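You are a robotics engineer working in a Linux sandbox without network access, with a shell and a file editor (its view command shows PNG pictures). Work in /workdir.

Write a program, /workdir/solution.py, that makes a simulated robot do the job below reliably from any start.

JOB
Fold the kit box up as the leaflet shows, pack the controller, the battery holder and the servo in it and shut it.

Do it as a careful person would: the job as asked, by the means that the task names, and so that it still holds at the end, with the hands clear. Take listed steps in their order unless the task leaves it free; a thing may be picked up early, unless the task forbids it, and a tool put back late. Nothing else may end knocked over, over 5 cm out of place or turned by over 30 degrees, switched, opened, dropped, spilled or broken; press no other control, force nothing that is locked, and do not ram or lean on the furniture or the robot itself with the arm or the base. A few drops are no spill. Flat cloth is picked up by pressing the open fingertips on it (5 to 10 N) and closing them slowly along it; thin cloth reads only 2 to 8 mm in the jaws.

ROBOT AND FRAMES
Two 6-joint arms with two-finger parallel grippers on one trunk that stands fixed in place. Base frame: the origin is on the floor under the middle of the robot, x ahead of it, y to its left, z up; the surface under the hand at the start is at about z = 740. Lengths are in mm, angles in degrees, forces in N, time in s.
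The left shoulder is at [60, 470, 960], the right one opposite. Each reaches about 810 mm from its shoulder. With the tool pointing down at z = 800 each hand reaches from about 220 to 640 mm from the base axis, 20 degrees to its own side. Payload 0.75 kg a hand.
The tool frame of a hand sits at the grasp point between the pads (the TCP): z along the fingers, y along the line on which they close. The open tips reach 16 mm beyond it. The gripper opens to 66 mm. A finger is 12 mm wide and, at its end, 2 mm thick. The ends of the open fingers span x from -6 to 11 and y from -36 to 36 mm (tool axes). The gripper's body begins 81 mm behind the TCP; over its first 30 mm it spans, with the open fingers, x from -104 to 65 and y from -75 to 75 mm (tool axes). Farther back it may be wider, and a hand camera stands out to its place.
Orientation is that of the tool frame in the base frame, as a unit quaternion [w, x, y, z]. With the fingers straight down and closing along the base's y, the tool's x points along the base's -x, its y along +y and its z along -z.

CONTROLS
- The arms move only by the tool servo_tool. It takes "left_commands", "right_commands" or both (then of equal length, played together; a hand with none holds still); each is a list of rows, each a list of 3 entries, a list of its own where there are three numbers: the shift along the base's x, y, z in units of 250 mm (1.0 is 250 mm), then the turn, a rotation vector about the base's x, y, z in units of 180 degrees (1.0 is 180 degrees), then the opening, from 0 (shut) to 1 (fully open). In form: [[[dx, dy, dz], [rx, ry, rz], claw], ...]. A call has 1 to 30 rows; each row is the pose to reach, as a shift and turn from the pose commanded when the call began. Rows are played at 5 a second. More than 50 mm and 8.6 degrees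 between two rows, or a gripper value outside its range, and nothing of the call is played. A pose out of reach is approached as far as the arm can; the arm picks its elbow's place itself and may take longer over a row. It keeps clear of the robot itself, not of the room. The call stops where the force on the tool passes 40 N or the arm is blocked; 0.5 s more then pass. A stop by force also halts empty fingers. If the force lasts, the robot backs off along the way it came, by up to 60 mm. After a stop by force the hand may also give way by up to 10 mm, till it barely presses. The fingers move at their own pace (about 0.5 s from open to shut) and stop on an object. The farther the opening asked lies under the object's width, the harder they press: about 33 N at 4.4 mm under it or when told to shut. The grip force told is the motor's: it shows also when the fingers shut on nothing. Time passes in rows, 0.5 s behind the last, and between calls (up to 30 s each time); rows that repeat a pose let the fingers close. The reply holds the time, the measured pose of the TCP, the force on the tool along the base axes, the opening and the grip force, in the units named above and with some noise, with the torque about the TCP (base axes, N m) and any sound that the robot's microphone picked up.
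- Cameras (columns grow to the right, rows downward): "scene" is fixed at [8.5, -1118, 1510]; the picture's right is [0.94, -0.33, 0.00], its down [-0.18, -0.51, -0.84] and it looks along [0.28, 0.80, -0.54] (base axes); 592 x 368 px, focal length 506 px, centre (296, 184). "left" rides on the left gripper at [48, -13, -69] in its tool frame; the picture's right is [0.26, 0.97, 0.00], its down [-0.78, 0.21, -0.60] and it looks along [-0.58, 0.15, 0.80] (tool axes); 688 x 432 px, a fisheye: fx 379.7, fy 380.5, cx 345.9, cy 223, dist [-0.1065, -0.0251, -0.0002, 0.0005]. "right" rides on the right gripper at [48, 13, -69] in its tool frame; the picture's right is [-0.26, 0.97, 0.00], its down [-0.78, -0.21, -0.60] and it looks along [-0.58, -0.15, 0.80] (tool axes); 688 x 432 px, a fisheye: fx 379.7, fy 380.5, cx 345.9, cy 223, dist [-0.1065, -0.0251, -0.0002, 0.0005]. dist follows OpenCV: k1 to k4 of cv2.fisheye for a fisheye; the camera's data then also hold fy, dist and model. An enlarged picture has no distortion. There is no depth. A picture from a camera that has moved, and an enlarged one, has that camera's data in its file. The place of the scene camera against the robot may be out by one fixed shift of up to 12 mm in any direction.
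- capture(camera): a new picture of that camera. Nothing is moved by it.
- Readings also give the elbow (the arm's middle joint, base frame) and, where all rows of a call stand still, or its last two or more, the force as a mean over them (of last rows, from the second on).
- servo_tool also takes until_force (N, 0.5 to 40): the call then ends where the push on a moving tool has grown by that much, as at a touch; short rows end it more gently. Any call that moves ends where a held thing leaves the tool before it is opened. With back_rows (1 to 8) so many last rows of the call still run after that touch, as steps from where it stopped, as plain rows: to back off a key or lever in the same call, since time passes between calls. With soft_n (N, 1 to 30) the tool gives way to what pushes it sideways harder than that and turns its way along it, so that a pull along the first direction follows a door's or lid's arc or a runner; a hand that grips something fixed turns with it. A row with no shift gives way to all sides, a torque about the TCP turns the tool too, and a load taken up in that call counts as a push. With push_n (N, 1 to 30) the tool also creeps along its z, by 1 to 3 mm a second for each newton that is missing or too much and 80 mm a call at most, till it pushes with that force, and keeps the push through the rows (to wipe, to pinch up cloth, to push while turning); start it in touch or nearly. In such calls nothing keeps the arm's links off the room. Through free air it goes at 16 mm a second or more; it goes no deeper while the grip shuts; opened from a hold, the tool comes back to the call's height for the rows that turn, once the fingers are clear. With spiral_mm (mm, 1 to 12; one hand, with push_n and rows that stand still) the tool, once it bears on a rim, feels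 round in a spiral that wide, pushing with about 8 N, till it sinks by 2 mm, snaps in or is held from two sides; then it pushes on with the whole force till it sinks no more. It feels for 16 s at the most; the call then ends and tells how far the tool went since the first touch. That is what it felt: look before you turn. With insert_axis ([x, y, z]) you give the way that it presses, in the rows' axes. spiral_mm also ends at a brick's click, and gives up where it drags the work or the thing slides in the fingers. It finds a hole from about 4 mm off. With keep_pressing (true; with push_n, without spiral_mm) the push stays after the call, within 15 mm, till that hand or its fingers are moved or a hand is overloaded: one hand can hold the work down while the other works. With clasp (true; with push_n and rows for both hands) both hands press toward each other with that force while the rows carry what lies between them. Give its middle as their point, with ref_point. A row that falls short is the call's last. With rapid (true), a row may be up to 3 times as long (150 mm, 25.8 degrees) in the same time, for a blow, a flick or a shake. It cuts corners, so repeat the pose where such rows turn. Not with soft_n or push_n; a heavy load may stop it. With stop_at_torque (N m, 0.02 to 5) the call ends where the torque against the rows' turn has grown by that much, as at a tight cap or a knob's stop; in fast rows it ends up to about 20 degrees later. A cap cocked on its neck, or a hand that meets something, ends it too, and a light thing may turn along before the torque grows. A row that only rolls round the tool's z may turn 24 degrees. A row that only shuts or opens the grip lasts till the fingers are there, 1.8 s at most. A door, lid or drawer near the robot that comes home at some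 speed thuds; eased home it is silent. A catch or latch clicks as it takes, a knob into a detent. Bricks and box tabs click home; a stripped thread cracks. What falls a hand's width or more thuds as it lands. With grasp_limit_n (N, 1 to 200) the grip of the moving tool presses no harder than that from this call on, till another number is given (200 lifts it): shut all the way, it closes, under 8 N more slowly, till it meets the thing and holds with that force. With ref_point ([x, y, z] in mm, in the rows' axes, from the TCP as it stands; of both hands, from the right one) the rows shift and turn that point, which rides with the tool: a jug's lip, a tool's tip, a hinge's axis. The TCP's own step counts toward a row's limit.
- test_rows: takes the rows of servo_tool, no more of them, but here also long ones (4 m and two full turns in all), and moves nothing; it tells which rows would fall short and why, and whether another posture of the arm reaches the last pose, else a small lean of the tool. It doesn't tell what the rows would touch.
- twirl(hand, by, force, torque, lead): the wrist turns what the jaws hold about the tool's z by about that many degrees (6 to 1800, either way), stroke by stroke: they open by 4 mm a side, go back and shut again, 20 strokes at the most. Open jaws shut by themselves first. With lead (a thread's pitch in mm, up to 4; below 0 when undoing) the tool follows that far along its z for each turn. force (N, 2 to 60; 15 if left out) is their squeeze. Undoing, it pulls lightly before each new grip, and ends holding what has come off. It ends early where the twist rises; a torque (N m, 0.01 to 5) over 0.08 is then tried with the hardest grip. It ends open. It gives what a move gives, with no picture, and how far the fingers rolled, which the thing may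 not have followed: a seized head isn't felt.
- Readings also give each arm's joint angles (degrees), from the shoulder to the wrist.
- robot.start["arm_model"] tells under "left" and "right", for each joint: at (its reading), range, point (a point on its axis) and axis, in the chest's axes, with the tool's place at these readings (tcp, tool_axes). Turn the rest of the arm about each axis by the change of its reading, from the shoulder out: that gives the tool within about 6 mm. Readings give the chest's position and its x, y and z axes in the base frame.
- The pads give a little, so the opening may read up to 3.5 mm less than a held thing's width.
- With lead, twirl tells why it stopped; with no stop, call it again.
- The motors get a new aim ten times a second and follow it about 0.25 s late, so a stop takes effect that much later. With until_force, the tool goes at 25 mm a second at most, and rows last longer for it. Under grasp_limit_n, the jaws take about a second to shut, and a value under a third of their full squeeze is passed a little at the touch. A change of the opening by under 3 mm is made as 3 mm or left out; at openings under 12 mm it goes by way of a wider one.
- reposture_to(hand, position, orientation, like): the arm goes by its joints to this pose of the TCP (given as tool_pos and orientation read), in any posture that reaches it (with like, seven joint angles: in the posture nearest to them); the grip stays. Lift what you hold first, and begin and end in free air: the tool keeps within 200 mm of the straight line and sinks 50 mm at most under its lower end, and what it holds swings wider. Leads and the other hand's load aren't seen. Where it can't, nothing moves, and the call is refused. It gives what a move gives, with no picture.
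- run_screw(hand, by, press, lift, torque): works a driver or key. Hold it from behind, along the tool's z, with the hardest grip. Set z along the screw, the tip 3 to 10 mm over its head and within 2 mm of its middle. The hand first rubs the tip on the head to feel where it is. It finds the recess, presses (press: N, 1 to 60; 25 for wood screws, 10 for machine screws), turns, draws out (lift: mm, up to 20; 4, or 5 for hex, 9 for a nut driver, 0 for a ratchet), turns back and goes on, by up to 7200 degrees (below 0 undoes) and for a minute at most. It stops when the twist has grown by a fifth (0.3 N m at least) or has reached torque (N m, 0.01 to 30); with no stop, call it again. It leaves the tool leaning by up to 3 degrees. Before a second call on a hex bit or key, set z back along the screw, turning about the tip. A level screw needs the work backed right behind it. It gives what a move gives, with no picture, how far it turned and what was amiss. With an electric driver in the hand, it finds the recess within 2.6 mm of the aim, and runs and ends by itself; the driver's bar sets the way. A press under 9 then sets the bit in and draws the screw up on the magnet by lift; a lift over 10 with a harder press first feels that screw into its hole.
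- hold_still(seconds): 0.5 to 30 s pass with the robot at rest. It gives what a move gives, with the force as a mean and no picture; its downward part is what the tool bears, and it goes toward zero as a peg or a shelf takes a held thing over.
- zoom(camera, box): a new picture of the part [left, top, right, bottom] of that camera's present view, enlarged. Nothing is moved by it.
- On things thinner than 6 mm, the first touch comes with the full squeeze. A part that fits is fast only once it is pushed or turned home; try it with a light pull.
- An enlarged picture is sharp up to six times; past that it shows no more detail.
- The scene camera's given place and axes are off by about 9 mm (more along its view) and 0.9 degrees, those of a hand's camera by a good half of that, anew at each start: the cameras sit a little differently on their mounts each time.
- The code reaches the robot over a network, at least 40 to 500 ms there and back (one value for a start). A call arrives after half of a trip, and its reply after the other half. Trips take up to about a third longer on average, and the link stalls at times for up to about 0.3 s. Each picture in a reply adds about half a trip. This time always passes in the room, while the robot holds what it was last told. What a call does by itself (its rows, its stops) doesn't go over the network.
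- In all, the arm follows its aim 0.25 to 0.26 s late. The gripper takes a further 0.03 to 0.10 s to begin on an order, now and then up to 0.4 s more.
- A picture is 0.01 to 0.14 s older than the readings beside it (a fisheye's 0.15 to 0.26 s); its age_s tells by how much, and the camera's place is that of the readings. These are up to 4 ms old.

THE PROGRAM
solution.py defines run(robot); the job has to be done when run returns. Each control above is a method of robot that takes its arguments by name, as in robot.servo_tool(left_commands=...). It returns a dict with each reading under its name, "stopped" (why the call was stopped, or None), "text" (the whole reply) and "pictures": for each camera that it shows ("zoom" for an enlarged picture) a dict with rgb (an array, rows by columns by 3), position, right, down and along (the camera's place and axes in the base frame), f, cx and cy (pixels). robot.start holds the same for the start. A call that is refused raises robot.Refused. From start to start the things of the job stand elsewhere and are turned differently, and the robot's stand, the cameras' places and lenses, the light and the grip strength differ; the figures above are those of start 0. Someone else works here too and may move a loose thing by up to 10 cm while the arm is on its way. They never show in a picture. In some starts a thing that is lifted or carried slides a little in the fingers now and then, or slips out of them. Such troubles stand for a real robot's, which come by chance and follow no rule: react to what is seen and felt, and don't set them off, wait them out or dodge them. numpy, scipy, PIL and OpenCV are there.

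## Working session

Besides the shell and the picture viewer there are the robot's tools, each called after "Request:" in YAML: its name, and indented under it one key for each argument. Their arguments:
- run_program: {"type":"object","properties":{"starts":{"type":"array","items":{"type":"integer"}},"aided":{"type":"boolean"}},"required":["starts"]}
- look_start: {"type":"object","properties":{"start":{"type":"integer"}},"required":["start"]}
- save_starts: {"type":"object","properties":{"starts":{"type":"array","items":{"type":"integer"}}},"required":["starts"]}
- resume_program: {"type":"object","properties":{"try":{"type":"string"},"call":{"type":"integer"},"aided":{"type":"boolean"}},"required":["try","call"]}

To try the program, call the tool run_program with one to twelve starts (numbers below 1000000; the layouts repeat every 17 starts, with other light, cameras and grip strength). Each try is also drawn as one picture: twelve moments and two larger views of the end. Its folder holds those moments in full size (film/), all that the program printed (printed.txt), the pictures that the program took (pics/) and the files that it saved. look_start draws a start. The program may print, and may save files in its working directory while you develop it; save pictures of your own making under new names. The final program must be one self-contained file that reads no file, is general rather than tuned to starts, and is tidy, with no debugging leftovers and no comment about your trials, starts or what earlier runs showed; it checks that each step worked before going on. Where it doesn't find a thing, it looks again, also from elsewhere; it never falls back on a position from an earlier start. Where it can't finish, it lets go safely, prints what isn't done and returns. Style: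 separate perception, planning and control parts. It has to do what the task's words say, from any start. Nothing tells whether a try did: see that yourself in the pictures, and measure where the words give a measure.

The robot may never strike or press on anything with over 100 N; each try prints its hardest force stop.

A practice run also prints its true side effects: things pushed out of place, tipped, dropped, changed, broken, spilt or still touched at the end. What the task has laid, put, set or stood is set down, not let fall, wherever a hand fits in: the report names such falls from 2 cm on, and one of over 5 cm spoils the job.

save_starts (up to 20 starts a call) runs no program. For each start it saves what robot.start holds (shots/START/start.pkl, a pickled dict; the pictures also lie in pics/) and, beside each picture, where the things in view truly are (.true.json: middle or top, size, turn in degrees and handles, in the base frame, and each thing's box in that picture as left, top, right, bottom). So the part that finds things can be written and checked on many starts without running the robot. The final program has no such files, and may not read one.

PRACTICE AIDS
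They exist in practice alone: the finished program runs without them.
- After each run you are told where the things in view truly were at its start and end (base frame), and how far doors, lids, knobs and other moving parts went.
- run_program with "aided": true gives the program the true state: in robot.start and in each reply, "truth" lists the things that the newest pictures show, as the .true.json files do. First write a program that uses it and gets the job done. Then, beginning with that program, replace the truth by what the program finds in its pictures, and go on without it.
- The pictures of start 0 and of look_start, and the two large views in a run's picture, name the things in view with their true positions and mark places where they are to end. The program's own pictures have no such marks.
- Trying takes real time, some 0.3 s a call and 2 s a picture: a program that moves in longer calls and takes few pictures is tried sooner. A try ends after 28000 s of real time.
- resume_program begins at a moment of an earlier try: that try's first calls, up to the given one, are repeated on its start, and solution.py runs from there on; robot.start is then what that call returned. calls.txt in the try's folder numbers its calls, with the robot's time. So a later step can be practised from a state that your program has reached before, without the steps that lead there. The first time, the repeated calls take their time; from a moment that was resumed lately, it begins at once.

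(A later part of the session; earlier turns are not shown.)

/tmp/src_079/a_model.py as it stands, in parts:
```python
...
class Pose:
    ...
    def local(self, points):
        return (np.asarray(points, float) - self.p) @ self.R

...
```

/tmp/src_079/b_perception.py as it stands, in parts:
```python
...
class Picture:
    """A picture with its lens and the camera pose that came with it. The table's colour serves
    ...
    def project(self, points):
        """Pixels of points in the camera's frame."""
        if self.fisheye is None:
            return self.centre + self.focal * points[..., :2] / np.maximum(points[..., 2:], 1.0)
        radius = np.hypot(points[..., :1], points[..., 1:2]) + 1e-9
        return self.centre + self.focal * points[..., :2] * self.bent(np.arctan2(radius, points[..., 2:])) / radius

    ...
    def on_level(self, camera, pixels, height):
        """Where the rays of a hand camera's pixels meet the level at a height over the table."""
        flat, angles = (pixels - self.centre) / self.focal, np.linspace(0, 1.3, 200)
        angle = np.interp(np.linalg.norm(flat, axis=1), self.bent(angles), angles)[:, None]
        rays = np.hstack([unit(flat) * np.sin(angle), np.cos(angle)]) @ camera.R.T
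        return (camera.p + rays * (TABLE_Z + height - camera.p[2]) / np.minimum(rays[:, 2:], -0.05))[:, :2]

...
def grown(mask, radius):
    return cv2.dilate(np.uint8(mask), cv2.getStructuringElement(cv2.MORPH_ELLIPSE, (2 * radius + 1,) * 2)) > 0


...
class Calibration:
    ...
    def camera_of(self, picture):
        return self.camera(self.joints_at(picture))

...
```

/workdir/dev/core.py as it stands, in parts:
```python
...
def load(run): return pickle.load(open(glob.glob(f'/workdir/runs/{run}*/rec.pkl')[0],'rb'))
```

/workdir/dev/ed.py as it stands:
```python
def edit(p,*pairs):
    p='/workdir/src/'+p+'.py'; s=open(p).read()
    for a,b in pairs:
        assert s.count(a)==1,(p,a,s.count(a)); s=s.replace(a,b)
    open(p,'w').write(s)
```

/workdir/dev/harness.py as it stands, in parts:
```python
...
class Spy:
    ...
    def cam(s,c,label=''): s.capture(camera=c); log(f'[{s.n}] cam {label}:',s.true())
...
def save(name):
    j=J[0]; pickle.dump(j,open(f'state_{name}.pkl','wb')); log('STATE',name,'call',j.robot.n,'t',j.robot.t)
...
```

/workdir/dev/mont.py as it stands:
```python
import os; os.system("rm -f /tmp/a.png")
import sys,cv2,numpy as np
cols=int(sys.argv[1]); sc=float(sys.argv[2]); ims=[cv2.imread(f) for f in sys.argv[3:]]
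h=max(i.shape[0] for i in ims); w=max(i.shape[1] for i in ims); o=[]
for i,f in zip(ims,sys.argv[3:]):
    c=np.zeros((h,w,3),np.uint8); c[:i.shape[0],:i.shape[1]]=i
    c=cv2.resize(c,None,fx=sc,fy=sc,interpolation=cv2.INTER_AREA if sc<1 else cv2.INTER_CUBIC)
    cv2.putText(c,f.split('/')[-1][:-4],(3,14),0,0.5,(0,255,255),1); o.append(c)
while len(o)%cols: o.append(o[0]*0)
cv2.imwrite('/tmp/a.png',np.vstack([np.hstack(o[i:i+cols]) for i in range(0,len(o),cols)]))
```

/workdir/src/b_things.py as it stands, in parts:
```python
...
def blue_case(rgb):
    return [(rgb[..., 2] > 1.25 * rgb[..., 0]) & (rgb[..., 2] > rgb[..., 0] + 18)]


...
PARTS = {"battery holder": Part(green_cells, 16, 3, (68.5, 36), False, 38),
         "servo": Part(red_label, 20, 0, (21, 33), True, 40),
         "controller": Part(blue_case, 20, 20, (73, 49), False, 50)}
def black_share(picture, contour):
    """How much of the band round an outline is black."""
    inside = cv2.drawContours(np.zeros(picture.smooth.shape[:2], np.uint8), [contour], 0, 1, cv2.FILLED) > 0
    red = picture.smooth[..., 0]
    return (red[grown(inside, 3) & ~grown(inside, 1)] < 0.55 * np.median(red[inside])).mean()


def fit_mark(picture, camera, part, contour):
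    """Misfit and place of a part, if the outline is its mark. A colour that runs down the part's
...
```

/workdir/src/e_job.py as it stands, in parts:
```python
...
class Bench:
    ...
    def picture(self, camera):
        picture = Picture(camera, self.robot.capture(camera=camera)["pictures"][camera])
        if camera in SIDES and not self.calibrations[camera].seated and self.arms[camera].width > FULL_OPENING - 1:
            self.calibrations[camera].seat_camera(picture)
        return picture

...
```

```bash
cd /workdir && cat src/c_control.py && cat src/b_perception.py && ls dev && cat dev/evp.py
```

```text
# ----------------------------------------------------------------------------------------
# Control
# ----------------------------------------------------------------------------------------

Waypoint = namedtuple("Waypoint", "pose opening speed push", defaults=[np.zeros(3)])
ROWS_PER_SECOND = 5
ROWS_PER_CALL = 30
FAST, BRISK, SLOW, CREEP = 160.0, 70.0, 35.0, 15.0


class Stopped(Failed):
    """A move was stopped by the robot."""


class Trailing:
    """Learns how far an arm's joints come to rest from their command.

    A joint stays behind by its friction's play and sags under the arm's weight. The command itself
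    is known only up to a fixed shift and turn, since rows are relative. A Kalman filter estimates
    [shift 3, turn 3, play 6, the shoulder's play by load 1, bias 6, sag 4] from the ends of moves
    through free air."""

    def __init__(self, side):
        self.side = side
        self.x = np.r_[1, 0, 8, 0, -0.3, 0, 0.16, 0.5, 0.5, 0.11, 0.21, 0.2, 0.06, np.zeros(6), 0.13, 0.1, 0.26, 0.05]
        self.P = np.diag(np.r_[2, 2, 4, 0.4, 0.2, 0.2, 0.03, 0.1, 0.07, [0.04] * 3, 0.01, [0.07] * 6,
                               0.015, 0.02, 0.08, 0.1] ** 2)

    def offsets(self, q, sense):
        """Matrix from play, bias and sag to the joints' offsets."""
        load = weight_torques(self.side, q)
        return np.hstack([-np.diag(sense), -np.diag(load * sense)[:, 1:2], np.eye(6), np.diag(load)[:, 1:5]])

    def command(self, q, sense, push):
        """Pose to command so that the joints, turning in the given sense, arrive at q and the
        fingertips push with the given force."""
        aim = q - self.offsets(q, sense) @ self.x[6:]
        if push.any():
            aim += push @ jacobian(self.side, q)[:3] / JOINT_STIFFNESS
        pose = forward(self.side, aim)
        return Pose(pose.p - self.x[:3], pose.R @ turn(-self.x[3:6]))

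    def learn(self, wanted, sense, reached):
        back = np.linalg.inv(jacobian(self.side, wanted))
        H = np.hstack([back[:, :3], back[:, 3:] @ forward(self.side, wanted).R, self.offsets(wanted, sense)])
        noise = back @ np.diag([0.65] * 3 + [0.25] * 3) ** 2 @ back.T + np.diag(0.07 + (sense == 0) * 0.7) ** 2
        self.P += np.diag(np.r_[[0.1] * 3, np.zeros(10), [0.02] * 3, [0.04] * 3, np.zeros(4)] ** 2)
        miss, spread = wrap(reached - wanted), H @ self.P @ H.T + noise
        surprise = max(1, miss @ np.linalg.solve(spread, miss) / 15)
        gain = self.P @ H.T @ np.linalg.inv(surprise * spread)
        self.x = self.x + gain @ miss
        self.P = self.P - gain @ H @ self.P

    def doubt_command(self):
        self.P[:6, :6] += np.diag([3.0] * 3 + [0.4] * 3) ** 2


class Arm:
    """One arm: turns paths of the true hand into rows for the motors."""

    def __init__(self, name, start, calibration):
        self.name, self.side, self.calibration = name, SIDES[name], calibration
        self.trailing = Trailing(self.side)
        self.note(start)
        self.commanded = Pose(read_pose(start, name).p, DOWN)
        self.goal, self.opening, self.push = self.pose, min(self.width, FULL_OPENING), np.zeros(3)
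        self.wanted, self.sense, self.jaws = self.q, np.zeros(6), self.opening

    def note(self, reply):
        self.q = inverse(self.side, read_pose(reply, self.name))
        self.width = reply[self.name + "_gripper_width"]

    @property
    def pose(self):
        """Where the hand truly is."""
        return self.calibration.hand(self.q)

    def margin(self, pose):
        return joint_margin(self.calibration.joints(pose))

    def sample(self, path):
        """Hand poses and openings along the path, one for each row."""
        samples, pose, opening, push = [], self.goal, self.opening, self.push
        for point in path:
            twist = pose.twist_to(point.pose)
            length = max(np.linalg.norm(twist[:3]), np.linalg.norm(twist[3:] @ pose.R * [3.5, 3.5, 1.8]))
            count = max(1, int(np.ceil(length / point.speed * ROWS_PER_SECOND - 0.2)))
            samples += [(pose.nudged(twist * part), opening + (point.opening - opening) * part, push + (point.push - push) * part)
                        for part in np.arange(1, count + 1) / count]
            pose, opening, push = point.pose, point.opening, point.push
        return samples

    def rows(self, samples):
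        """Rows for one call, each joint led by its play."""
        rows, origin = [], self.commanded @ Pose(-TCP_TO_TIP)
        for pose, opening, push in samples:
            q = self.calibration.joints(pose) if np.abs(self.goal.twist_to(pose)).max() > 1e-3 else self.wanted
            moving = np.abs(q - self.wanted) > 0.04
            self.sense = np.where(moving, np.sign(q - self.wanted), self.sense)
            self.wanted = np.where(moving, q, self.wanted)
            self.commanded = self.trailing.command(self.wanted, self.sense, push)
            twist = origin.twist_to(self.commanded @ Pose(-TCP_TO_TIP))
            if abs(opening - self.jaws) > 3 or not 0 < opening < FULL_OPENING:
                self.jaws = float(min(opening, FULL_OPENING) * (opening > 7))
            rows.append([(twist[:3] / 250).tolist(), (twist[3:] / 180).tolist(), self.jaws / FULL_OPENING])
            self.goal, self.opening, self.push = pose, opening, push
        return rows

    def rebase(self):
        """A stop leaves a command that just holds the hand where it is."""
        self.trailing.doubt_command()
        self.commanded = self.trailing.command(self.q, np.zeros(6), np.zeros(3))

    def give_up_goal(self):
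        self.goal, self.push, self.wanted, self.sense = self.pose, np.zeros(3), self.q, np.zeros(6)


class Motion:
    """Plays paths on one arm or on both together."""

    def __init__(self, robot, calibrations):
        self.robot = robot
        self.arms = {name: Arm(name, robot.start, calibrations[name]) for name in SIDES}
        self.clicks = 0

    def play(self, paths, free=False, **options):
        """Follow {arm name: [Waypoint]}. With free, the paths end in free air and the arms'
        trailing is learnt there."""
        samples = {name: self.arms[name].sample(path) for name, path in paths.items()}
        count = max(map(len, samples.values())) + (2 if free else 0)
        for name, poses in samples.items():
            if min(self.arms[name].margin(pose) for pose, _, _ in poses[::-2]) < min(0, joint_margin(self.arms[name].q) - 2):
                raise Failed(f"the {name} arm cannot reach")
            poses += [poses[-1]] * (count - len(poses))
        done = 0
        while done < count:
            size = -(-(count - done) // -(-(count - done) // ROWS_PER_CALL))
            reply = self.send({name: poses[done:done + size] for name, poses in samples.items()}, options)
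            reason = reply["stopped"] or next((key for key in reply if "out of reach" in key), None)
            done += self.carry_on(reason, samples, count, free) if reason else size
        for name in paths if free else ():
            arm = self.arms[name]
            arm.trailing.learn(arm.wanted, arm.sense, arm.q)

    def send(self, samples, options):
        before = {name: self.arms[name].commanded for name in samples}
        rows = {name + "_commands": self.arms[name].rows(poses) for name, poses in samples.items()}
        try:
            reply = self.robot.servo_tool(rapid=True, **rows, **options)
        except self.robot.Refused as refusal:
            for name, commanded in before.items():
                self.arms[name].commanded = commanded
                self.arms[name].give_up_goal()
            raise Stopped(str(refusal)) from refusal
        self.clicks += sum(key.count("click") + str(value).count("click") for key, value in reply.items() if "heard" in key)
        for arm in self.arms.values():
            arm.note(reply)
        return reply

    def carry_on(self, reason, samples, count, free):
        """The rows played before a stop. Card that gives between the fingers while it is folded reads as
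        a lost load, after which both arms take their paths and pushes up again; any other stop is raised."""
        row = not free and re.search(r"row (\d+).*left the tool", reason)
        for name, arm in self.arms.items():
            arm.rebase()
            samples.setdefault(name, [(arm.goal, arm.opening, arm.push)] * count)
            if not row:
                arm.give_up_goal()
        if not row:
            raise Stopped(reason)
        return max(1, int(row[1]))


# ----------------------------------------------------------------------------------------
# Perception: pictures and calibration
# ----------------------------------------------------------------------------------------

CELL = 4.0
TABLE_CELLS = np.stack(np.meshgrid(np.arange(60, 860, CELL), np.arange(-760, 760, CELL), [TABLE_Z], indexing="ij"),
                       axis=-1)[:, :, 0]


class Picture:
    """A picture with its lens and the camera pose that came with it. The table's colour serves
    to even out exposure and colour cast."""

    TABLE_COLOUR = np.float32([180, 95, 73])

    def __init__(self, camera, data):
        self.camera = camera
        self.smooth = cv2.GaussianBlur(np.asarray(data["rgb"], np.float32), (0, 0), 0.7)
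        table = self.smooth[is_table(self.smooth)]
        if len(table) > 5000:
            self.smooth *= self.TABLE_COLOUR / np.percentile(table[::5], 80, axis=0)
        axes = np.stack([data["right"], data["down"], data["along"]], axis=1)
        self.told = Pose(data["position"], Rotation.from_matrix(axes).as_matrix())
        self.focal = np.array([data["f"], data.get("fy", data["f"])])
        self.fisheye = data.get("dist") if data.get("model") == "fisheye" else None
        self.centre = np.array([data["cx"], data["cy"]]) - (0.5 if self.fisheye is None else 0.0)

    def project(self, points):
        """Pixels of points in the camera's frame."""
        if self.fisheye is None:
            return self.centre + self.focal * points[..., :2] / np.maximum(points[..., 2:], 1.0)
        radius = np.hypot(points[..., :1], points[..., 1:2]) + 1e-9
        return self.centre + self.focal * points[..., :2] * self.bent(np.arctan2(radius, points[..., 2:])) / radius

    def bent(self, angle):
        return angle * np.polyval([*self.fisheye[::-1], 1.0], np.minimum(angle, 1.3) ** 2)

    def on_level(self, camera, pixels, height):
        """Where the rays of a hand camera's pixels meet the level at a height over the table."""
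        flat, angles = (pixels - self.centre) / self.focal, np.linspace(0, 1.3, 200)
        angle = np.interp(np.linalg.norm(flat, axis=1), self.bent(angles), angles)[:, None]
        rays = np.hstack([unit(flat) * np.sin(angle), np.cos(angle)]) @ camera.R.T
        return (camera.p + rays * (TABLE_Z + height - camera.p[2]) / np.minimum(rays[:, 2:], -0.05))[:, :2]

    def profiles(self, pixels, normals, reach):
        """Colours along the normals through the pixels, every half pixel."""
        steps = np.arange(-reach, reach + 0.1, 0.5)
        at = (pixels[:, None] + steps[None, :, None] * normals[:, None]).astype(np.float32)
        return steps, cv2.remap(self.smooth, at[..., 0], at[..., 1], cv2.INTER_LINEAR, borderValue=(np.nan,) * 3)

    def dark_masses(self):
        """Where the robot's own black limbs show."""
        return grown(shrunk(self.smooth.max(-1) < 70, 6), 6)


def top_view(picture, camera):
    """The picture laid out on the table's cells."""
    at = picture.project(camera.local(TABLE_CELLS)).astype(np.float32)
    return cv2.remap(picture.smooth, at[..., 0], at[..., 1], cv2.INTER_LINEAR)


def grown(mask, radius):
    return cv2.dilate(np.uint8(mask), cv2.getStructuringElement(cv2.MORPH_ELLIPSE, (2 * radius + 1,) * 2)) > 0


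def shrunk(mask, radius):
    return ~grown(~mask, radius)


def edge_normals(project, points, along, outside):
    """Pixels of edge points and the edges' normals there, towards the outside points."""
    pixels = project(points)
    tangent = unit(project(points + along) - pixels)
    normals = np.stack([tangent[:, 1], -tangent[:, 0]], axis=1)
    return pixels, normals * np.where(((project(outside) - pixels) * normals).sum(1) < 0, -1, 1)[:, None]


def strongest_step(picture, pixels, normals, reach, strength):
    """Along each normal the place where strength(inside, just inside, just outside, outside)
    of the colours peaks, and that peak."""
    steps, colours = picture.profiles(pixels, normals, reach + 4)
    score = np.nan_to_num(strength(colours[:, :-16], colours[:, 6:-10], colours[:, 10:-6], colours[:, 16:]))
    best, row = score.argmax(1).clip(1, score.shape[1] - 2), np.arange(len(score))
    before, peak, after = score[row, best - 1], score[row, best], score[row, best + 1]
    fine = np.clip(0.25 * (before - after) / (before - 2 * peak + after - 1e-6), -0.25, 0.25)
    return pixels + normals * (steps[best + 8] + fine)[:, None], peak * (peak >= before) * (peak >= after)


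def value_at(mask, pixels):
    """A mask's values at the pixels; False outside of it."""
    cell = np.rint(pixels + 1).clip(0, np.array(mask.shape[::-1]) + 1).astype(int)
    return np.pad(mask, 1)[cell[..., 1], cell[..., 0]]


def is_table(rgb):
    red, green, blue = np.moveaxis(np.float32(rgb), -1, 0)
    return (red > 1.3 * green) & (red > 1.3 * blue) & (red > 45) & (green < 2.1 * blue)


def is_pale(rgb):
    rgb = np.float32(rgb)
    return (rgb.min(-1) > 0.62 * rgb.max(-1)) & (rgb[..., 1] > 85)


class Calibration:
    """How one arm and its camera differ from what the robot tells."""

    SPREAD = np.r_[1.2, 0.8, 0.8, 2.5, 2.5, 2.0, [2.0] * 3, 0.4, 0.4, 0.4, 0.4, [0.6] * 3, [0.25] * 3]

    def __init__(self, name, start):
        self.side = SIDES[name]
        self.told_mount = read_pose(start, name).inverse() @ Picture(name, start["pictures"][name]).told
        self.mount, self.seated = self.told_mount, False
        self.errors = np.zeros(len(self.SPREAD))

    def hand(self, q, errors=None):
        """True hand pose for the motors' angles. The errors are the joints' zeros, the shift
        and tilt of the arm's foot, the bending of two links and the camera's seat."""
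        e = self.errors if errors is None else errors
        bending = np.array([0, e[11] * (q[1] - 35) / 30, e[12] * (q[2] - 75) / 30, 0, 0, 0])
        foot = Pose(shoulder(self.side))
        return foot.nudged(np.r_[e[6:11], 0]) @ foot.inverse() @ forward(self.side, q + e[:6] + bending)

    def joints(self, pose):
        """The motors' angles for a true hand pose."""
        ideal = inverse(self.side, pose)
        q = ideal - self.errors[:6]
        for _ in range(2):
            q = q + wrap(ideal - inverse(self.side, self.hand(q)))
        return q

    def joints_at(self, picture):
        return inverse(self.side, picture.told @ self.told_mount.inverse())

    def camera(self, q, errors=None):
        e = self.errors if errors is None else errors
        return self.hand(q, e) @ Pose().nudged(e[13:]) @ self.mount

    def camera_of(self, picture):
        return self.camera(self.joints_at(picture))

    def seat_camera(self, picture):
        """Find how the camera sits from the outline of the fully open fingers."""
        points, along, within = finger_outline(FULL_OPENING)
        dark, weights = picture.smooth[..., 0] < 100, 0.3 / np.array([4, 4, 6, 0.5, 0.5, 0.5])

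        def seen(twist, at=points):
            return picture.project(self.told_mount.nudged(twist).local(at))

        def off_finger(inside, near, far, _):
            return (far - near)[..., 0] * (inside[..., 0] < 110)

        def contrast(twist):
            pixels, inward = edge_normals(partial(seen, twist), points, along, within)
            return value_at(dark, pixels + 10 * inward).sum() - value_at(dark, pixels - 10 * inward).sum()

        twist = max((np.r_[shift, 0.0, 0, 0] for shift in product(range(-24, 25, 4), repeat=3)), key=contrast)
        for reach in (20, 12, 6, 3):
            pixels, normals = edge_normals(partial(seen, twist), points, along, within)
            found, peak = strongest_step(picture, pixels, -normals, reach, off_finger)
            fit = least_squares(lambda t: np.r_[((seen(t) - found) * normals).sum(1)[peak > 15], t * weights],
                                twist, loss="soft_l1", f_scale=reach / 10)
            twist = fit.x
        if (np.abs(fit.fun[:-6]) < 0.8).sum() >= 0.75 * len(points):
            self.mount, self.seated = self.told_mount.nudged(twist), True
build.py
cal1.py
cal2.py
cal3.py
cal4.py
cal5.py
clear.py
core.py
dr.sh
dry.py
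dry2.py
e1.py
e2.py
ed.py
ev.py
evd.py
evp.py
exp.py
exp_close.py
exp_close2.py
exp_f.py
exp_g.py
exp_pack.py
exp_tab.py
fing1.py
fing2.py
front.py
geo.py
harness.py
id1.py
id2.py
id3.py
id4.py
l.sh
last.sh
leaf.json
leaf.py
lib0.py
lidlib.py
light.py
logs.sh
m.sh
mont.py
ortho0.py
ortho4.png
ov.py
parts1.py
parts2.py
plat.py
plat2.py
room1.py
room2.py
room3.py
seat.py
sides.py
sum.py
t.py
t.sh
top1.py
v1.py
v2.py
vis0.py
# evp.py RUN...: part finding and camera seating on all hand pictures
from core import *
from multiprocessing import Pool
def one(run):
    R=load(run); o=[]; seat=[]
    for n,c,d,T in R['pics']:
        if c not in SIDES: continue
        p=Picture(c,d); cal=R['cal'][c]; cam=cal.camera_of(p); t={x['name']:x for x in T}
        if n<11:
            m=cal.mount; cal.seated=False; cal.seat_camera(p); seat.append((cal.seated,*abs(m.twist_to(cal.mount)))); cal.mount=m
        if c=='right' and n>11: continue
        for name,part in PARTS.items():
            f=find_part(p,cam,part)
            if name not in t:
                if f is not None: o.append((run,n,name,-1,0,f))
                continue
            dist=np.linalg.norm(cam.p-t[name]['centre']); px=p.project(cam.local(t[name]['centre']))
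            close=dist<215 and abs(px[0]-344)<70 and 70<px[1]<260
            o.append((run,n,name,None if f is None else np.linalg.norm(f[:2]-t[name]['centre'][:2]),close,f))
    return o,seat
cv2.setNumThreads(1)
res=Pool(2).map(one,sys.argv[1:]); o=sum((r[0] for r in res),[]); seat=np.array(sum((r[1] for r in res),[]))
print('seated',seat[:,0].sum(),'of',len(seat),'dev90',np.percentile(seat[seat[:,0]>0,1:],90,axis=0))
for name in PARTS:
    a=[x for x in o if x[2]==name]; print(name,'found',sum(x[3] is not None for x in a),'of',len(a),'close missed',[(x[0][-2:],x[1]) for x in a if x[4] and x[3] is None],'of',sum(x[4] for x in a),'wrong',[(x[0][-2:],x[1],round(x[3])) for x in a if x[3] is not None and not 0<=x[3]<22])
```

```bash
cd /workdir/dev && python3 evp.py $(ls -d ../runs/089_* | xargs -n1 basename) 2>&1 | tail -8; cat core.py; cd ..; python3 dev/mont.py 3 0.7 runs/089_start147/c230_left.jpg runs/089_start147/c245_left.jpg runs/089_start147/c264_left.jpg runs/089_start147/c050_left.jpg runs/089_start147/c068_left.jpg runs/089_start142/c196_left.jpg
```

```text
seated 47.0 of 48 dev90 [0.10 0.19 0.14 0.06 0.07 0.08]
battery holder found 143 of 345 close missed [('46', 179), ('46', 180), ('47', 309), ('47', 310)] of 46 wrong []
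servo found 91 of 345 close missed [('44', 226), ('44', 227), ('45', 203), ('45', 204), ('47', 50), ('47', 215), ('47', 230), ('47', 245)] of 34 wrong []
controller found 172 of 345 close missed [('47', 68)] of 29 wrong [('41', 128, 29)]
import glob,pickle,sys,types
for f in sorted(glob.glob('/workdir/src/*.py')): exec(compile(open(f).read(),f,'exec'))
sys.modules['kit']=sys.modules[__name__]
np.set_printoptions(precision=2,suppress=True,linewidth=200,floatmode='fixed')
import os; os.system('rm -f /tmp/a.png')
def load(run): return pickle.load(open(glob.glob(f'/workdir/runs/{run}*/rec.pkl')[0],'rb'))
```

View /tmp/a.png

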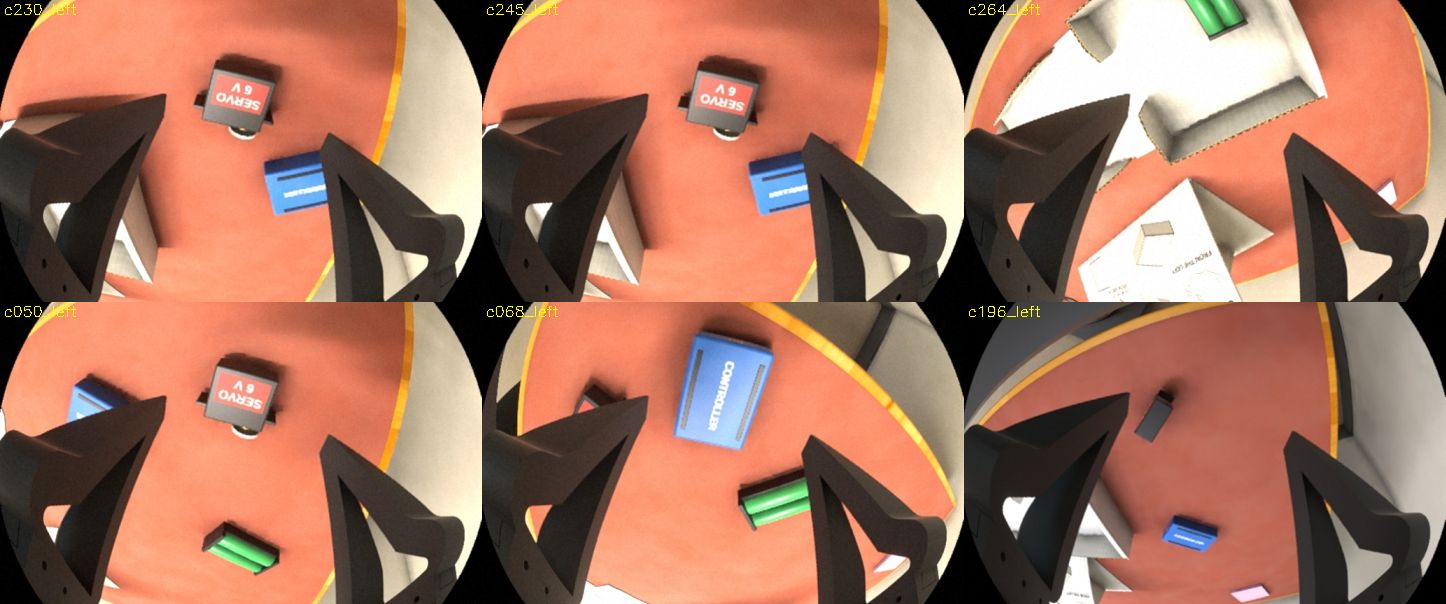

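```bash
cd /workdir/dev && cat > t.py <<'E'
from core import *
for run,ns,name in (('089_start147',(50,215,230,245),'servo'),('089_start147',(68,),'controller'),('089_start144',(226,),'servo'),('089_start145',(203,),'servo'),('089_start146',(179,),'battery holder'),('089_start147',(309,),'battery holder')):
    R=load(run)
    for n,c,d,T in R['pics']:
        if n not in ns: continue
        p=Picture(c,d); cam=R['cal'][c].camera_of(p); t={x['name']:x for x in T}; part=PARTS[name]
        px=p.project(cam.local(t[name]['centre']))
        print(run,n,name,px)
        for k,mask in enumerate(part.masks(p.smooth)):
            contours, nesting = cv2.findContours(np.uint8(mask), cv2.RETR_CCOMP, cv2.CHAIN_APPROX_NONE)
            for j,co in enumerate(contours):
                if len(co)>=40 and nesting[0,j,3]<0 and np.linalg.norm(co[:,0].mean(0)-px)<40:
                    outline = np.float32(p.on_level(cam, co[:, 0], part.level))
                    inside = cv2.drawContours(np.zeros(p.smooth.shape[:2], np.uint8), [co], 0, 1, cv2.FILLED) > 0
                    band=grown(inside, 3) & ~grown(inside, 1)
                    print('  ',k,round(fit_mark(p,cam,part,co)[0],2),np.array(cv2.minAreaRect(outline)[1]),round(black_share(p,co),2),np.median(p.smooth[inside],0),np.median(p.smooth[band],0))
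E
python3 t.py
```

```text
089_start147 50 servo [344.12 137.43]
   0 1.6 [30.81 18.89] 0.0 [179.19  90.76  81.27] [170.66 101.22  93.24]
   1 0.19 [32.30 20.33] 0.0 [178.19  93.98  84.72] [129.32  94.42  88.85]
   2 0.13 [33.19 21.47] 0.02 [177.89  94.12  85.03] [123.13  96.25  90.66]
   3 2.96 [35.06 28.12] 0.18 [177.19  95.45  86.96] [107.11  81.38  76.71]
089_start147 215 servo [340.16 148.99]
   0 0.57 [30.97 18.93] 0.07 [178.60  90.60  80.84] [138.85  81.38  75.09]
   1 0.24 [32.11 20.20] 0.24 [178.20  90.57  80.91] [113.67  79.83  74.64]
   2 0.06 [32.77 20.93] 0.38 [177.94  90.46  80.88] [106.26  81.32  75.55]
   3 0.28 [33.63 22.01] 0.44 [177.60  90.50  80.95] [102.46  82.97  77.19]
   4 3.22 [35.46 29.11] 0.72 [176.60  91.39  82.21] [88.04 66.11 61.48]
089_start147 230 servo [339.93 141.80]
   0 0.56 [30.97 19.10] 0.05 [178.58  91.99  82.40] [141.67  82.93  76.79]
   1 0.22 [32.22 20.20] 0.2 [178.21  91.99  82.44] [117.22  82.30  76.09]
   2 0.04 [32.85 21.07] 0.33 [177.95  91.94  82.44] [109.08  83.36  77.41]
   3 0.49 [34.77 22.34] 0.39 [177.56  92.09  82.63] [103.95  81.39  76.20]
089_start147 245 servo [342.48 143.16]
   0 0.61 [30.78 18.99] 0.06 [178.55  91.34  81.88] [140.25  81.60  75.33]
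   1 0.27 [32.04 20.20] 0.23 [178.12  91.28  81.98] [115.88  81.32  75.81]
   2 0.08 [32.70 21.04] 0.37 [177.86  91.20  81.96] [107.06  81.81  76.62]
   3 0.35 [33.50 22.26] 0.44 [177.55  91.24  82.06] [102.14  82.30  76.90]
   4 3.95 [35.46 31.78] 0.64 [176.43  92.44  83.49] [89.34 68.44 63.26]
089_start147 68 controller [342.13 125.69]
   0 1.44 [47.75 71.39] 0.0 [ 94.82 103.05 145.65] [125.82  99.89 115.78]
089_start144 226 servo [371.35 183.58]
089_start145 203 servo [387.38 174.22]
089_start146 179 battery holder [277.73 130.14]
089_start147 309 battery holder [284.30 133.52]
```

```bash
cd /workdir/dev && ls ../runs | sed 's/_.*//' | uniq -c | tr '\n' ' '; df -h /workdir | tail -1; cp -r ../src /tmp/src_089; python3 - <<'E'
from ed import edit
edit('b_things',('''    """How much of the band round an outline is black."""
    inside = cv2.drawContours(np.zeros(picture.smooth.shape[:2], np.uint8), [contour], 0, 1, cv2.FILLED) > 0
    red = picture.smooth[..., 0]
    return (red[grown(inside, 3) & ~grown(inside, 1)] < 0.55 * np.median(red[inside])).mean()
''','''    """How much of the band round a red outline is black, or grey where the light glances off it."""
    inside = cv2.drawContours(np.zeros(picture.smooth.shape[:2], np.uint8), [contour], 0, 1, cv2.FILLED) > 0
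    light_and_tint = picture.smooth @ np.float32([[1, 1], [0, -1], [0, 0]])
    band = light_and_tint[grown(inside, 3) & ~grown(inside, 1)]
    return (band < [0.8, 0.45] * np.median(light_and_tint[inside], axis=0)).all(1).mean()
'''),('''    return [(rgb[..., 2] > 1.25 * rgb[..., 0]) & (rgb[..., 2] > rgb[..., 0] + 18)]
''','''    return [(rgb[..., 2] > ratio * rgb[..., 0]) & (rgb[..., 2] > rgb[..., 0] + 18) for ratio in (1.25, 1.1)]
'''))
E
time python3 evp.py $(ls -d ../runs/089_* ../runs/081_* ../runs/079_* | xargs -n1 basename) 2>&1 | tail -8
```

```text
      1 002       1 003       1 004       2 005       1 006       1 007       1 008       1 009       2 010       1 011       1 012       1 013       1 014       2 015       1 016       1 017       1 018       1 019       1 020       1 021       1 022       1 023       1 024       1 025       1 026       1 027       1 028       1 029       1 030       1 031       2 032       4 033       1 034       1 035       1 036       1 037       1 038       1 039       1 040       1 041       1 042       1 043       1 044       1 045       1 046       1 047       1 048       1 049       1 050       1 051       1 052       1 053       1 054       1 055       1 056       1 057       1 058       1 059       1 060       1 061       1 062       1 063       1 064       3 065       1 066       1 067       1 068       3 069       1 070       4 071       5 072       1 073       8 074       1 076       1 077       1 078       8 079       8 081       1 082       1 083       1 084       1 085       1 086       1 087       1 088       8 089 /dev/vda        252G  6.6G   75G   9% /
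seated 143.0 of 144 dev90 [0.10 0.25 0.14 0.10 0.07 0.09]
battery holder found 319 of 847 close missed [('03', 203), ('03', 204), ('26', 180), ('26', 181), ('09', 177), ('09', 178), ('12', 196), ('12', 197), ('28', 176), ('28', 177), ('38', 175), ('38', 176), ('46', 179), ('46', 180), ('47', 309), ('47', 310)] of 129 wrong [('19', 117, 22)]
servo found 258 of 847 close missed [('19', 195), ('19', 196), ('25', 206), ('25', 207), ('28', 176), ('28', 177), ('44', 226), ('44', 227), ('45', 203), ('45', 204)] of 82 wrong [('19', 149, 22), ('19', 154, 23), ('02', 135, 24), ('02', 171, 24), ('02', 201, 24), ('02', 203, 23), ('02', 225, 24), ('02', 227, 23), ('02', 235, 24), ('02', 237, 23), ('02', 255, 24), ('02', 257, 23), ('02', 265, 24), ('02', 267, 23)]
controller found 395 of 846 close missed [] of 83 wrong [('41', 128, 29)]
real	1m8.771s
user	2m11.028s
sys	0m1.186s
```

```bash
cd /workdir && ls runs/089_start142 | grep -v '^c[0-9]' | tr '\n' ' '; cat runs/089_start142/printed.txt | tail -15; cat shots/0/pics/*scene.true.json | head -60 | tr -d ' \n' | cut -c1-1500; python3 - <<'E'
from PIL import Image
import numpy as np
ims=[Image.open(f'/workdir/runs/089_start142/c{n}_left.jpg') for n in (184,196,212)]
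W=Image.new('RGB',(688*3,432))
for k,i in enumerate(ims): W.paste(i,(688*k,0))
W.save('/tmp/a.png')
E
grep -h "slipped\|askew\|not where" runs/0[78]*/printed.txt | sort | uniq -c
```

```text
calls.txt film film.png log.txt moves.txt pics printed.txt rec.pkl solution.py state_1.pkl state_10.pkl state_11.pkl state_12.pkl state_13.pkl state_14.pkl state_15.pkl state_16.pkl state_2.pkl state_3.pkl state_4.pkl state_5.pkl state_6.pkl state_7.pkl state_8.pkl state_9.pkl Could not get the controller out of the way: stopped in row 7 (left hand): the held thing left the tool; the commanded pose is now the measured one.
Could not pack the battery holder: stopped in row 10 (left hand): the held thing left the tool; the commanded pose is now the measured one.
Could not pack the servo: stopped in row 6 (left hand): the held thing left the tool; the commanded pose is now the measured one.
Could not pack the servo: the left arm cannot reach.
Could not pack the servo: the left arm cannot reach.
Could not pack the servo: the left arm cannot reach.
Could not pack the servo: the left arm cannot reach.
{"time_s":0.0,"things":[{"name":"kitbox","centre":[347.0,-101.0,741.0],"size":[183.0,173.0,3.0],"yaw":-146.0,"tilt":0,"foot_top_z":[740.0,743.0],"box":[245,186,341,243]},{"name":"controller","centre":[559.0,183.0,750.0],"size":[74.0,50.0,20.0],"yaw":-108.0,"tilt":0,"foot_top_z":[740.0,760.0],"box":[320,140,337,156]},{"name":"kitboxinside","top":[348.0,-102.0,743.0],"size":[156.0,136.0],"yaw":-146.0},{"name":"batteryholder","centre":[430.0,149.0,750.0],"size":[76.0,40.0,20.0],"yaw":51.0,"tilt":0,"foot_top_z":[740.0,760.0],"box":[282,150,303,169]},{"name":"servo","centre":[293.0,199.0,750.0],"size":[54.0,45.0,20.0],"yaw":78.0,"tilt":0,"foot_top_z":[740.0,760.0],"box":[237,153,253,166]},{"name":"kitboxrightside","centre":[250.0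,-167.0,741.0],"moves":"turns","axis":[-0.57,0.82,0.0],"pivot":[271.0,-152.0,741.0],"now":0.0,"shut_open":[90.0,0.0],"box":[239,218,299,253]},{"name":"kitboxbackwall","centre":[410.0,-193.0,741.0],"moves":"turns","axis":[-0.82,-0.57,0.0],"pivot":[396.0,-172.0,741.0],"now":-0.0,"shut_open":[90.0,0.0],"box":[300,206,358,251]},{"name":"kitboxfrontwall","centre":[283.0,-8.0,741.0],"moves":"turns","axis":[0.82,0.57,0.0],"pivot":[298.0,-29.0,741.0],"now":-0.0,"shut_open":[90.0,0.0],"box":[233,180,288,218]},{"name":"kitboxrightbackear","centre":[314.0,-259.0,741.0],"handles":[[329.0,-275.0,741.0]],"moves":"turns","axis":[-0.82,-0.57,0.0],"pivot":[297.0,-236.0,741.0],"now":0.0,"shut_open":[90.0,0.0],"box":[287,242,318,260]},{"name":"kitboxleftside","centre":[443.0
      1 Could not get the battery holder out of the way: it is not where it was.
      1 Could not get the controller out of the way: it is not where it was.
      1 Could not get the servo out of the way: it is not where it was.
      1 Could not pack the battery holder: it has slipped out of the fingers.
      1 Could not pack the controller: it has slipped out of the fingers.
      1 Could not pack the controller: it is not where it was.
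      3 Could not pack the servo: it is not where it was.
      3 Could not raise one side: it has slipped out of the fingers.
```

View /tmp/a.png

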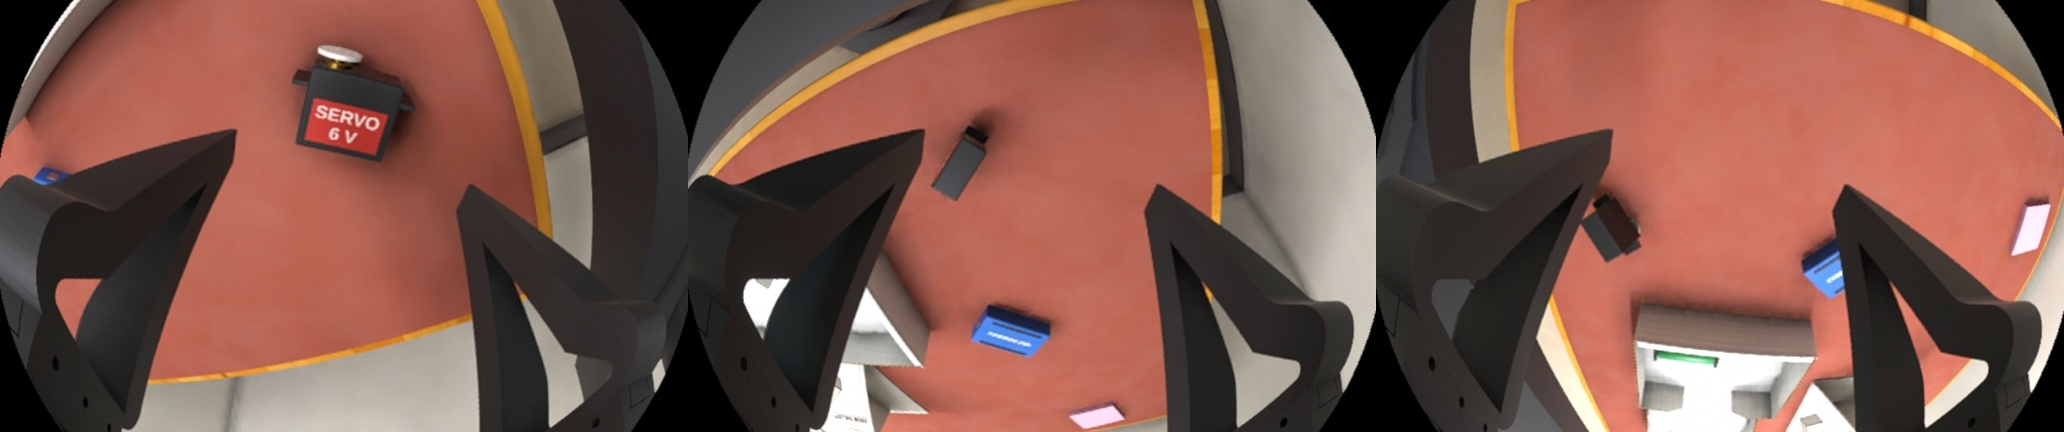

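```bash
cd /workdir && grep "left the tool\|slipped" runs/0[678]*/printed.txt | sed 's/printed.txt:Could not//; s/stopped in row//; s/: the held.*//' | cut -c6-100; cat dev/harness.py; cat dev/m.sh
```

```text
071_start28/ pack the controller: it has slipped out of the fingers.
071_start41/ pack the battery holder: it has slipped out of the fingers.
072_start23/ pack the controller:  6 (left hand)
079_start113/ raise one side: it has slipped out of the fingers.
079_start25/ pack the controller:  6 (left hand)
081_start112/ raise one side: it has slipped out of the fingers.
089_start142/ get the controller out of the way:  7 (left hand)
089_start142/ pack the battery holder:  10 (left hand)
089_start142/ pack the servo:  6 (left hand)
089_start143/ raise one side: it has slipped out of the fingers.
089_start143/ pack the battery holder:  4 (left hand)
089_start143/ pack the battery holder:  3 (left hand)
089_start144/ pack the servo:  5 (left hand)
089_start147/ get the servo out of the way:  4 (left hand)


import pickle, base64, traceback, sys, types, time
np.set_printoptions(precision=1, suppress=True, linewidth=200)
def tname(n): return 'kit box '+{'front':'front wall','top':'wall top','inner':'inner wall','back':'back wall','flap':'lid flap'}.get(n,n.replace('far','left').replace('near','right').replace('wing','lid wing'))
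def short(n): return ''.join(w[0] for w in n.split()) if ' ' in n else n
_log=open('log.txt','w'); _ml=open('moves.txt','w')
def log(*a): print(*a,file=_log,flush=True); print(*a,file=_ml,flush=True)
STD=('stopped','text','t','truth','pictures','chest position','chest axes','taken')
PICS=[]; LOOKS=[]; J=[None]
class Spy:
    def __init__(s,robot): s.n=0; s.t=0; s.attach(robot); s.scene={**robot.start['pictures']['scene'],'rgb':np.zeros((4,4,3))}
    def attach(s,robot): s.r=robot; s.start=robot.start; s.Refused=robot.Refused; s.truth=robot.start.get('truth')
    def __getstate__(s): return dict(n=s.n,t=s.t,scene=s.scene)
    def __setstate__(s,d): s.__dict__.update(d)
    def __getattr__(s,name):
        if name.startswith('__'): raise AttributeError(name)
        def f(**kw):
            r=getattr(s.r,name)(**kw); s.n+=1; s.truth=r.get('truth'); s.t=r.get('t',s.t)
            if 'left_force' in r: s.lastr=r
            odd=[f'{k}: {v}' for k,v in r.items() if k not in STD and not k.startswith(('left_','right_')) and 'joints allow' not in k and 'times' not in k and not k.startswith('stop') and 'mean' not in k]
            if r['stopped'] or odd: log('  !!',s.n,(r['stopped'] or '')[:110],str(odd)[:200])
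            for c,p in r['pictures'].items(): PICS.append((s.n,kw.get('camera'),p,s.truth)); cv2.imwrite(f'c{s.n:03d}_{c}.jpg',p['rgb'][...,::-1])
            return r
        return f
    def true(s):
        t={x['name']:x for x in s.truth or []}; b=t.get('kit box')
        return (f"box {b['centre']} {wrap(b['yaw']+180):.0f} tilt {b['tilt']} ".replace('.0','') if b else '')+' '.join(f"{short(h)}={t[tname(h)]['now']:.0f}" for h in HINGES if tname(h) in t and abs(t[tname(h)]['now'])>1.5)
    def snap(s,label,at=(0,0,25),size=330):
        pic=Picture('scene',s.scene); d=pic.told.local(J[0].tracker.box.apply(at)); u,v=pic.project(d); w=size/2*pic.focal[0]/d[2]
        s.zoom(camera='scene',box=[int(max(0,u-w)),int(max(0,v-w*.62)),int(min(592,u+w)),int(min(368,v+w*.62))]); log(f'[{s.n}] snap {label}:',s.true())
    def cam(s,c,label=''): s.capture(camera=c); log(f'[{s.n}] cam {label}:',s.true())
_m=types.ModuleType('kit'); sys.modules['kit']=_m
def register():
    for k,v in list(globals().items()):
        if isinstance(v,type) and v.__module__==Pose.__init__.__module__ or isinstance(v,type) and issubclass(v,tuple) and hasattr(v,'_fields'):
            v.__module__='kit'; setattr(_m,k,v)
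_update=Tracker.update
def _upd(s,picture,*a,**k):
    before=(s.x.copy(),s.P.copy()); t0=time.process_time(); ok=_update(s,picture,*a,**k); r=J[0].robot; t={x['name']:x for x in r.truth or []}; b=t.get('kit box')
    LOOKS.append(dict(n=r.n,x=before[0],P=before[1],after=s.x.copy(),ok=ok,sense=J[0].arms[picture.camera].sense,push=J[0].arms[picture.camera].push))
    log(f'[{r.n}] look {picture.camera[0]} {"ok" if ok else "FAIL"} {s.sighting.count} {s.sighting.support:.2f}',s.place,('T%d,%d,%d'%(*b['centre'][:2],wrap(b['yaw']+180)) if b else ''),' '.join(f"{short(h)}={a:.0f}"+('?' if s.doubt(h)>3 else '')+(f"/{t[tname(h)]['now']:.0f}" if tname(h) in t else '') for i,(h,a) in enumerate(s.angles.items()) if before[1][3+i,3+i]>4 or (tname(h) in t and abs(t[tname(h)]['now']-a)>3)))
    return ok
Tracker.update=_upd
_rows=Arm.rows; SAMP={}
def _r(s,samples): SAMP.setdefault(s.name,[]).extend(samples); return _rows(s,samples)
Arm.rows=_r
_play=Motion.play; MOVES=[]
def _p(s,paths,free=False,**o):
    SAMP.clear()
    try: return _play(s,paths,free,**o)
    finally:
        B=J[0].tracker.box; r=s.robot
        MOVES.append(dict(n=r.n,x=J[0].tracker.x.copy(),s={n:[(p.p,p.R,g) for p,g,_ in SAMP.get(n,[(a.goal,a.opening,0)])] for n,a in s.arms.items()}))
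        for n in paths:
            a=s.arms[n]; print(f'  {r.n} t{r.t:.0f} {n[0]}{"~" if free else " "}',B.local(a.pose.p).round().astype(int),'e',(a.pose.p-a.goal.p)@B.R,'F',(a.force@B.R).round().astype(int),f'w{a.width:.1f}',f"{getattr(r,'__dict__').get('lastr',{}).get(n+'_finger_force',0):.0f}N",file=_ml,flush=True)
Motion.play=_p
def save(name):
    j=J[0]; pickle.dump(j,open(f'state_{name}.pkl','wb')); log('STATE',name,'call',j.robot.n,'t',j.robot.t)
def run(robot):
    register()
    if STATE: j=pickle.loads(base64.b64decode(STATE)); j.robot.attach(robot)
    else: j=Job(Spy(robot))
    J[0]=j; T=j.tracker
    if len(T.x)<3+len(HINGES)+2*len(Calibration.SPREAD):
        T.x=np.insert(T.x,3,0); T.P=np.insert(np.insert(T.P,3,0,0),3,0,1); T.P[3,3]=.01; T.parts={n:slice(v.start+1,v.stop+1) for n,v in T.parts.items()}
    try: exp(j,j.robot)
    except Exception: log(*[f"{f.name}:{f.lineno}" for f in traceback.extract_tb(sys.exc_info()[2])[2:]],repr(sys.exc_info()[1])[:200])
    pickle.dump(dict(pics=PICS,looks=LOOKS,moves=MOVES,cal=j.calibrations),open('rec.pkl','wb'))
def todo(j,a=0,b=99,retry=False):
    for k,(title,step) in list(enumerate(j.steps()))[a:b]:
        log('##',k,title)
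        if retry: assert j.attempt(title,step)
        else: step()
        save(str(k+1))
    log('END',j.robot.true())
_scan=Job.scan
def _sc(s,picture):
    seen=_scan(s,picture); t={x['name']:x for x in s.robot.truth or []}
    if seen: print(f'[{s.robot.n}] scan',*[f"{n[:4]}{p[:3].round().astype(int)}"+('/%d,%d,%d'%(*t[n]['centre'][:2],wrap(t[n]['yaw']+90*(n=='servo'),180)) if n in t else '') for n,p in seen.items()],file=_ml,flush=True)
    return seen
Job.scan=_sc
_note=Arm.note
def _n(s,reply): _note(s,reply); s.force=np.array(reply[s.name+'_force'])
Arm.note=_n
# m.sh RUN FROMSTEP [TOSTEP] [file]: compact log
f=$(ls -d /workdir/runs/$1* | tail -1)/${4:-moves.txt}
sed -n "/^## $2 /,/^## $((${3:-98}+1)) /p" $f | grep -v '^STATE' | sed -E 's/ +/ /g; s/\[ /[/g; s/ \]/]/g; s/ tilt 0//; s/stopped in //; s/: the held thing left.*/ slip/; s/\. / /g; s/\.\]/]/g'
```

```bash
cd /workdir/dev && sed -n 1,60p ../src/a_model.py | grep -n "import\|^def \|^[A-Z_, ]* =" ; grep -n "^ACROSS\|def on_table" -A3 ../src/a_model.py | head -20; cat > t.py <<'E'
from core import *
tiles=[]
def black_case(rgb): return [(rgb[...,0] < 1.6*rgb[...,1]) & (rgb.max(-1) < l) for l in (130,)]
for run,ns in (('089_start147',(50,215)),('089_start142',(184,196,212)),('089_start144',None),('089_start145',None),('089_start146',None),('089_start140',None)):
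    R=load(run); k=0
    for n,c,d,T in R['pics']:
        if c!='left' or (ns and n not in ns): continue
        p=Picture(c,d); cam=R['cal'][c].camera_of(p); t={x['name']:x for x in T}
        if 'servo' not in t: continue
        px=p.project(cam.local(t['servo']['centre'])).astype(int)
        if not ns and not (np.linalg.norm(cam.p-t['servo']['centre'])<200 and abs(px[0]-344)<25 and 70<px[1]<200): continue
        if not ns and k>1: break
        k+=1
        sl=np.s_[max(0,px[1]-80):px[1]+80,px[0]-80:px[0]+80]
        a=np.uint8(p.smooth.clip(0,255)); m=black_case(p.smooth)[0]
        b=a.copy(); b[m]=(0,255,255)
        tiles.append(np.vstack([cv2.resize(a[sl],(130,130)),cv2.resize(b[sl],(130,130))]))
cv2.imwrite('/tmp/a.png',np.hstack(tiles)[...,::-1])
E
python3 t.py
```

```text
7:import re
8:from collections import namedtuple
9:from contextlib import suppress
10:from functools import cache, partial
11:from itertools import product
13:import cv2
14:import numpy as np
15:from scipy.linalg import block_diag
16:from scipy.ndimage import median_filter, minimum_filter1d
17:from scipy.optimize import least_squares
18:from scipy.spatial import cKDTree
19:from scipy.spatial.transform import Rotation
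25:TABLE_Z = 740.0
26:UP = np.array([0.0, 0.0, 1.0])
27:DOWN = np.diag([-1.0, 1.0, -1.0])
34:def turn(vector):
39:def turn_of(matrix):
44:def about_x(angle):
48:def about_y(angle):
52:def about_z(angle):
56:def sin(angle):
60:def cos(angle):
105:def on_table(place):
106-    """Frame for a place (x, y, yaw) on the table, or (x, y, yaw, height) over it."""
107-    return Pose([place[0], place[1], TABLE_Z + sum(place[3:])], about_z(place[2]))
108-
--
248:ACROSS = {1: "far", -1: "near"}
249-
250-
251-def side_name(s):
```

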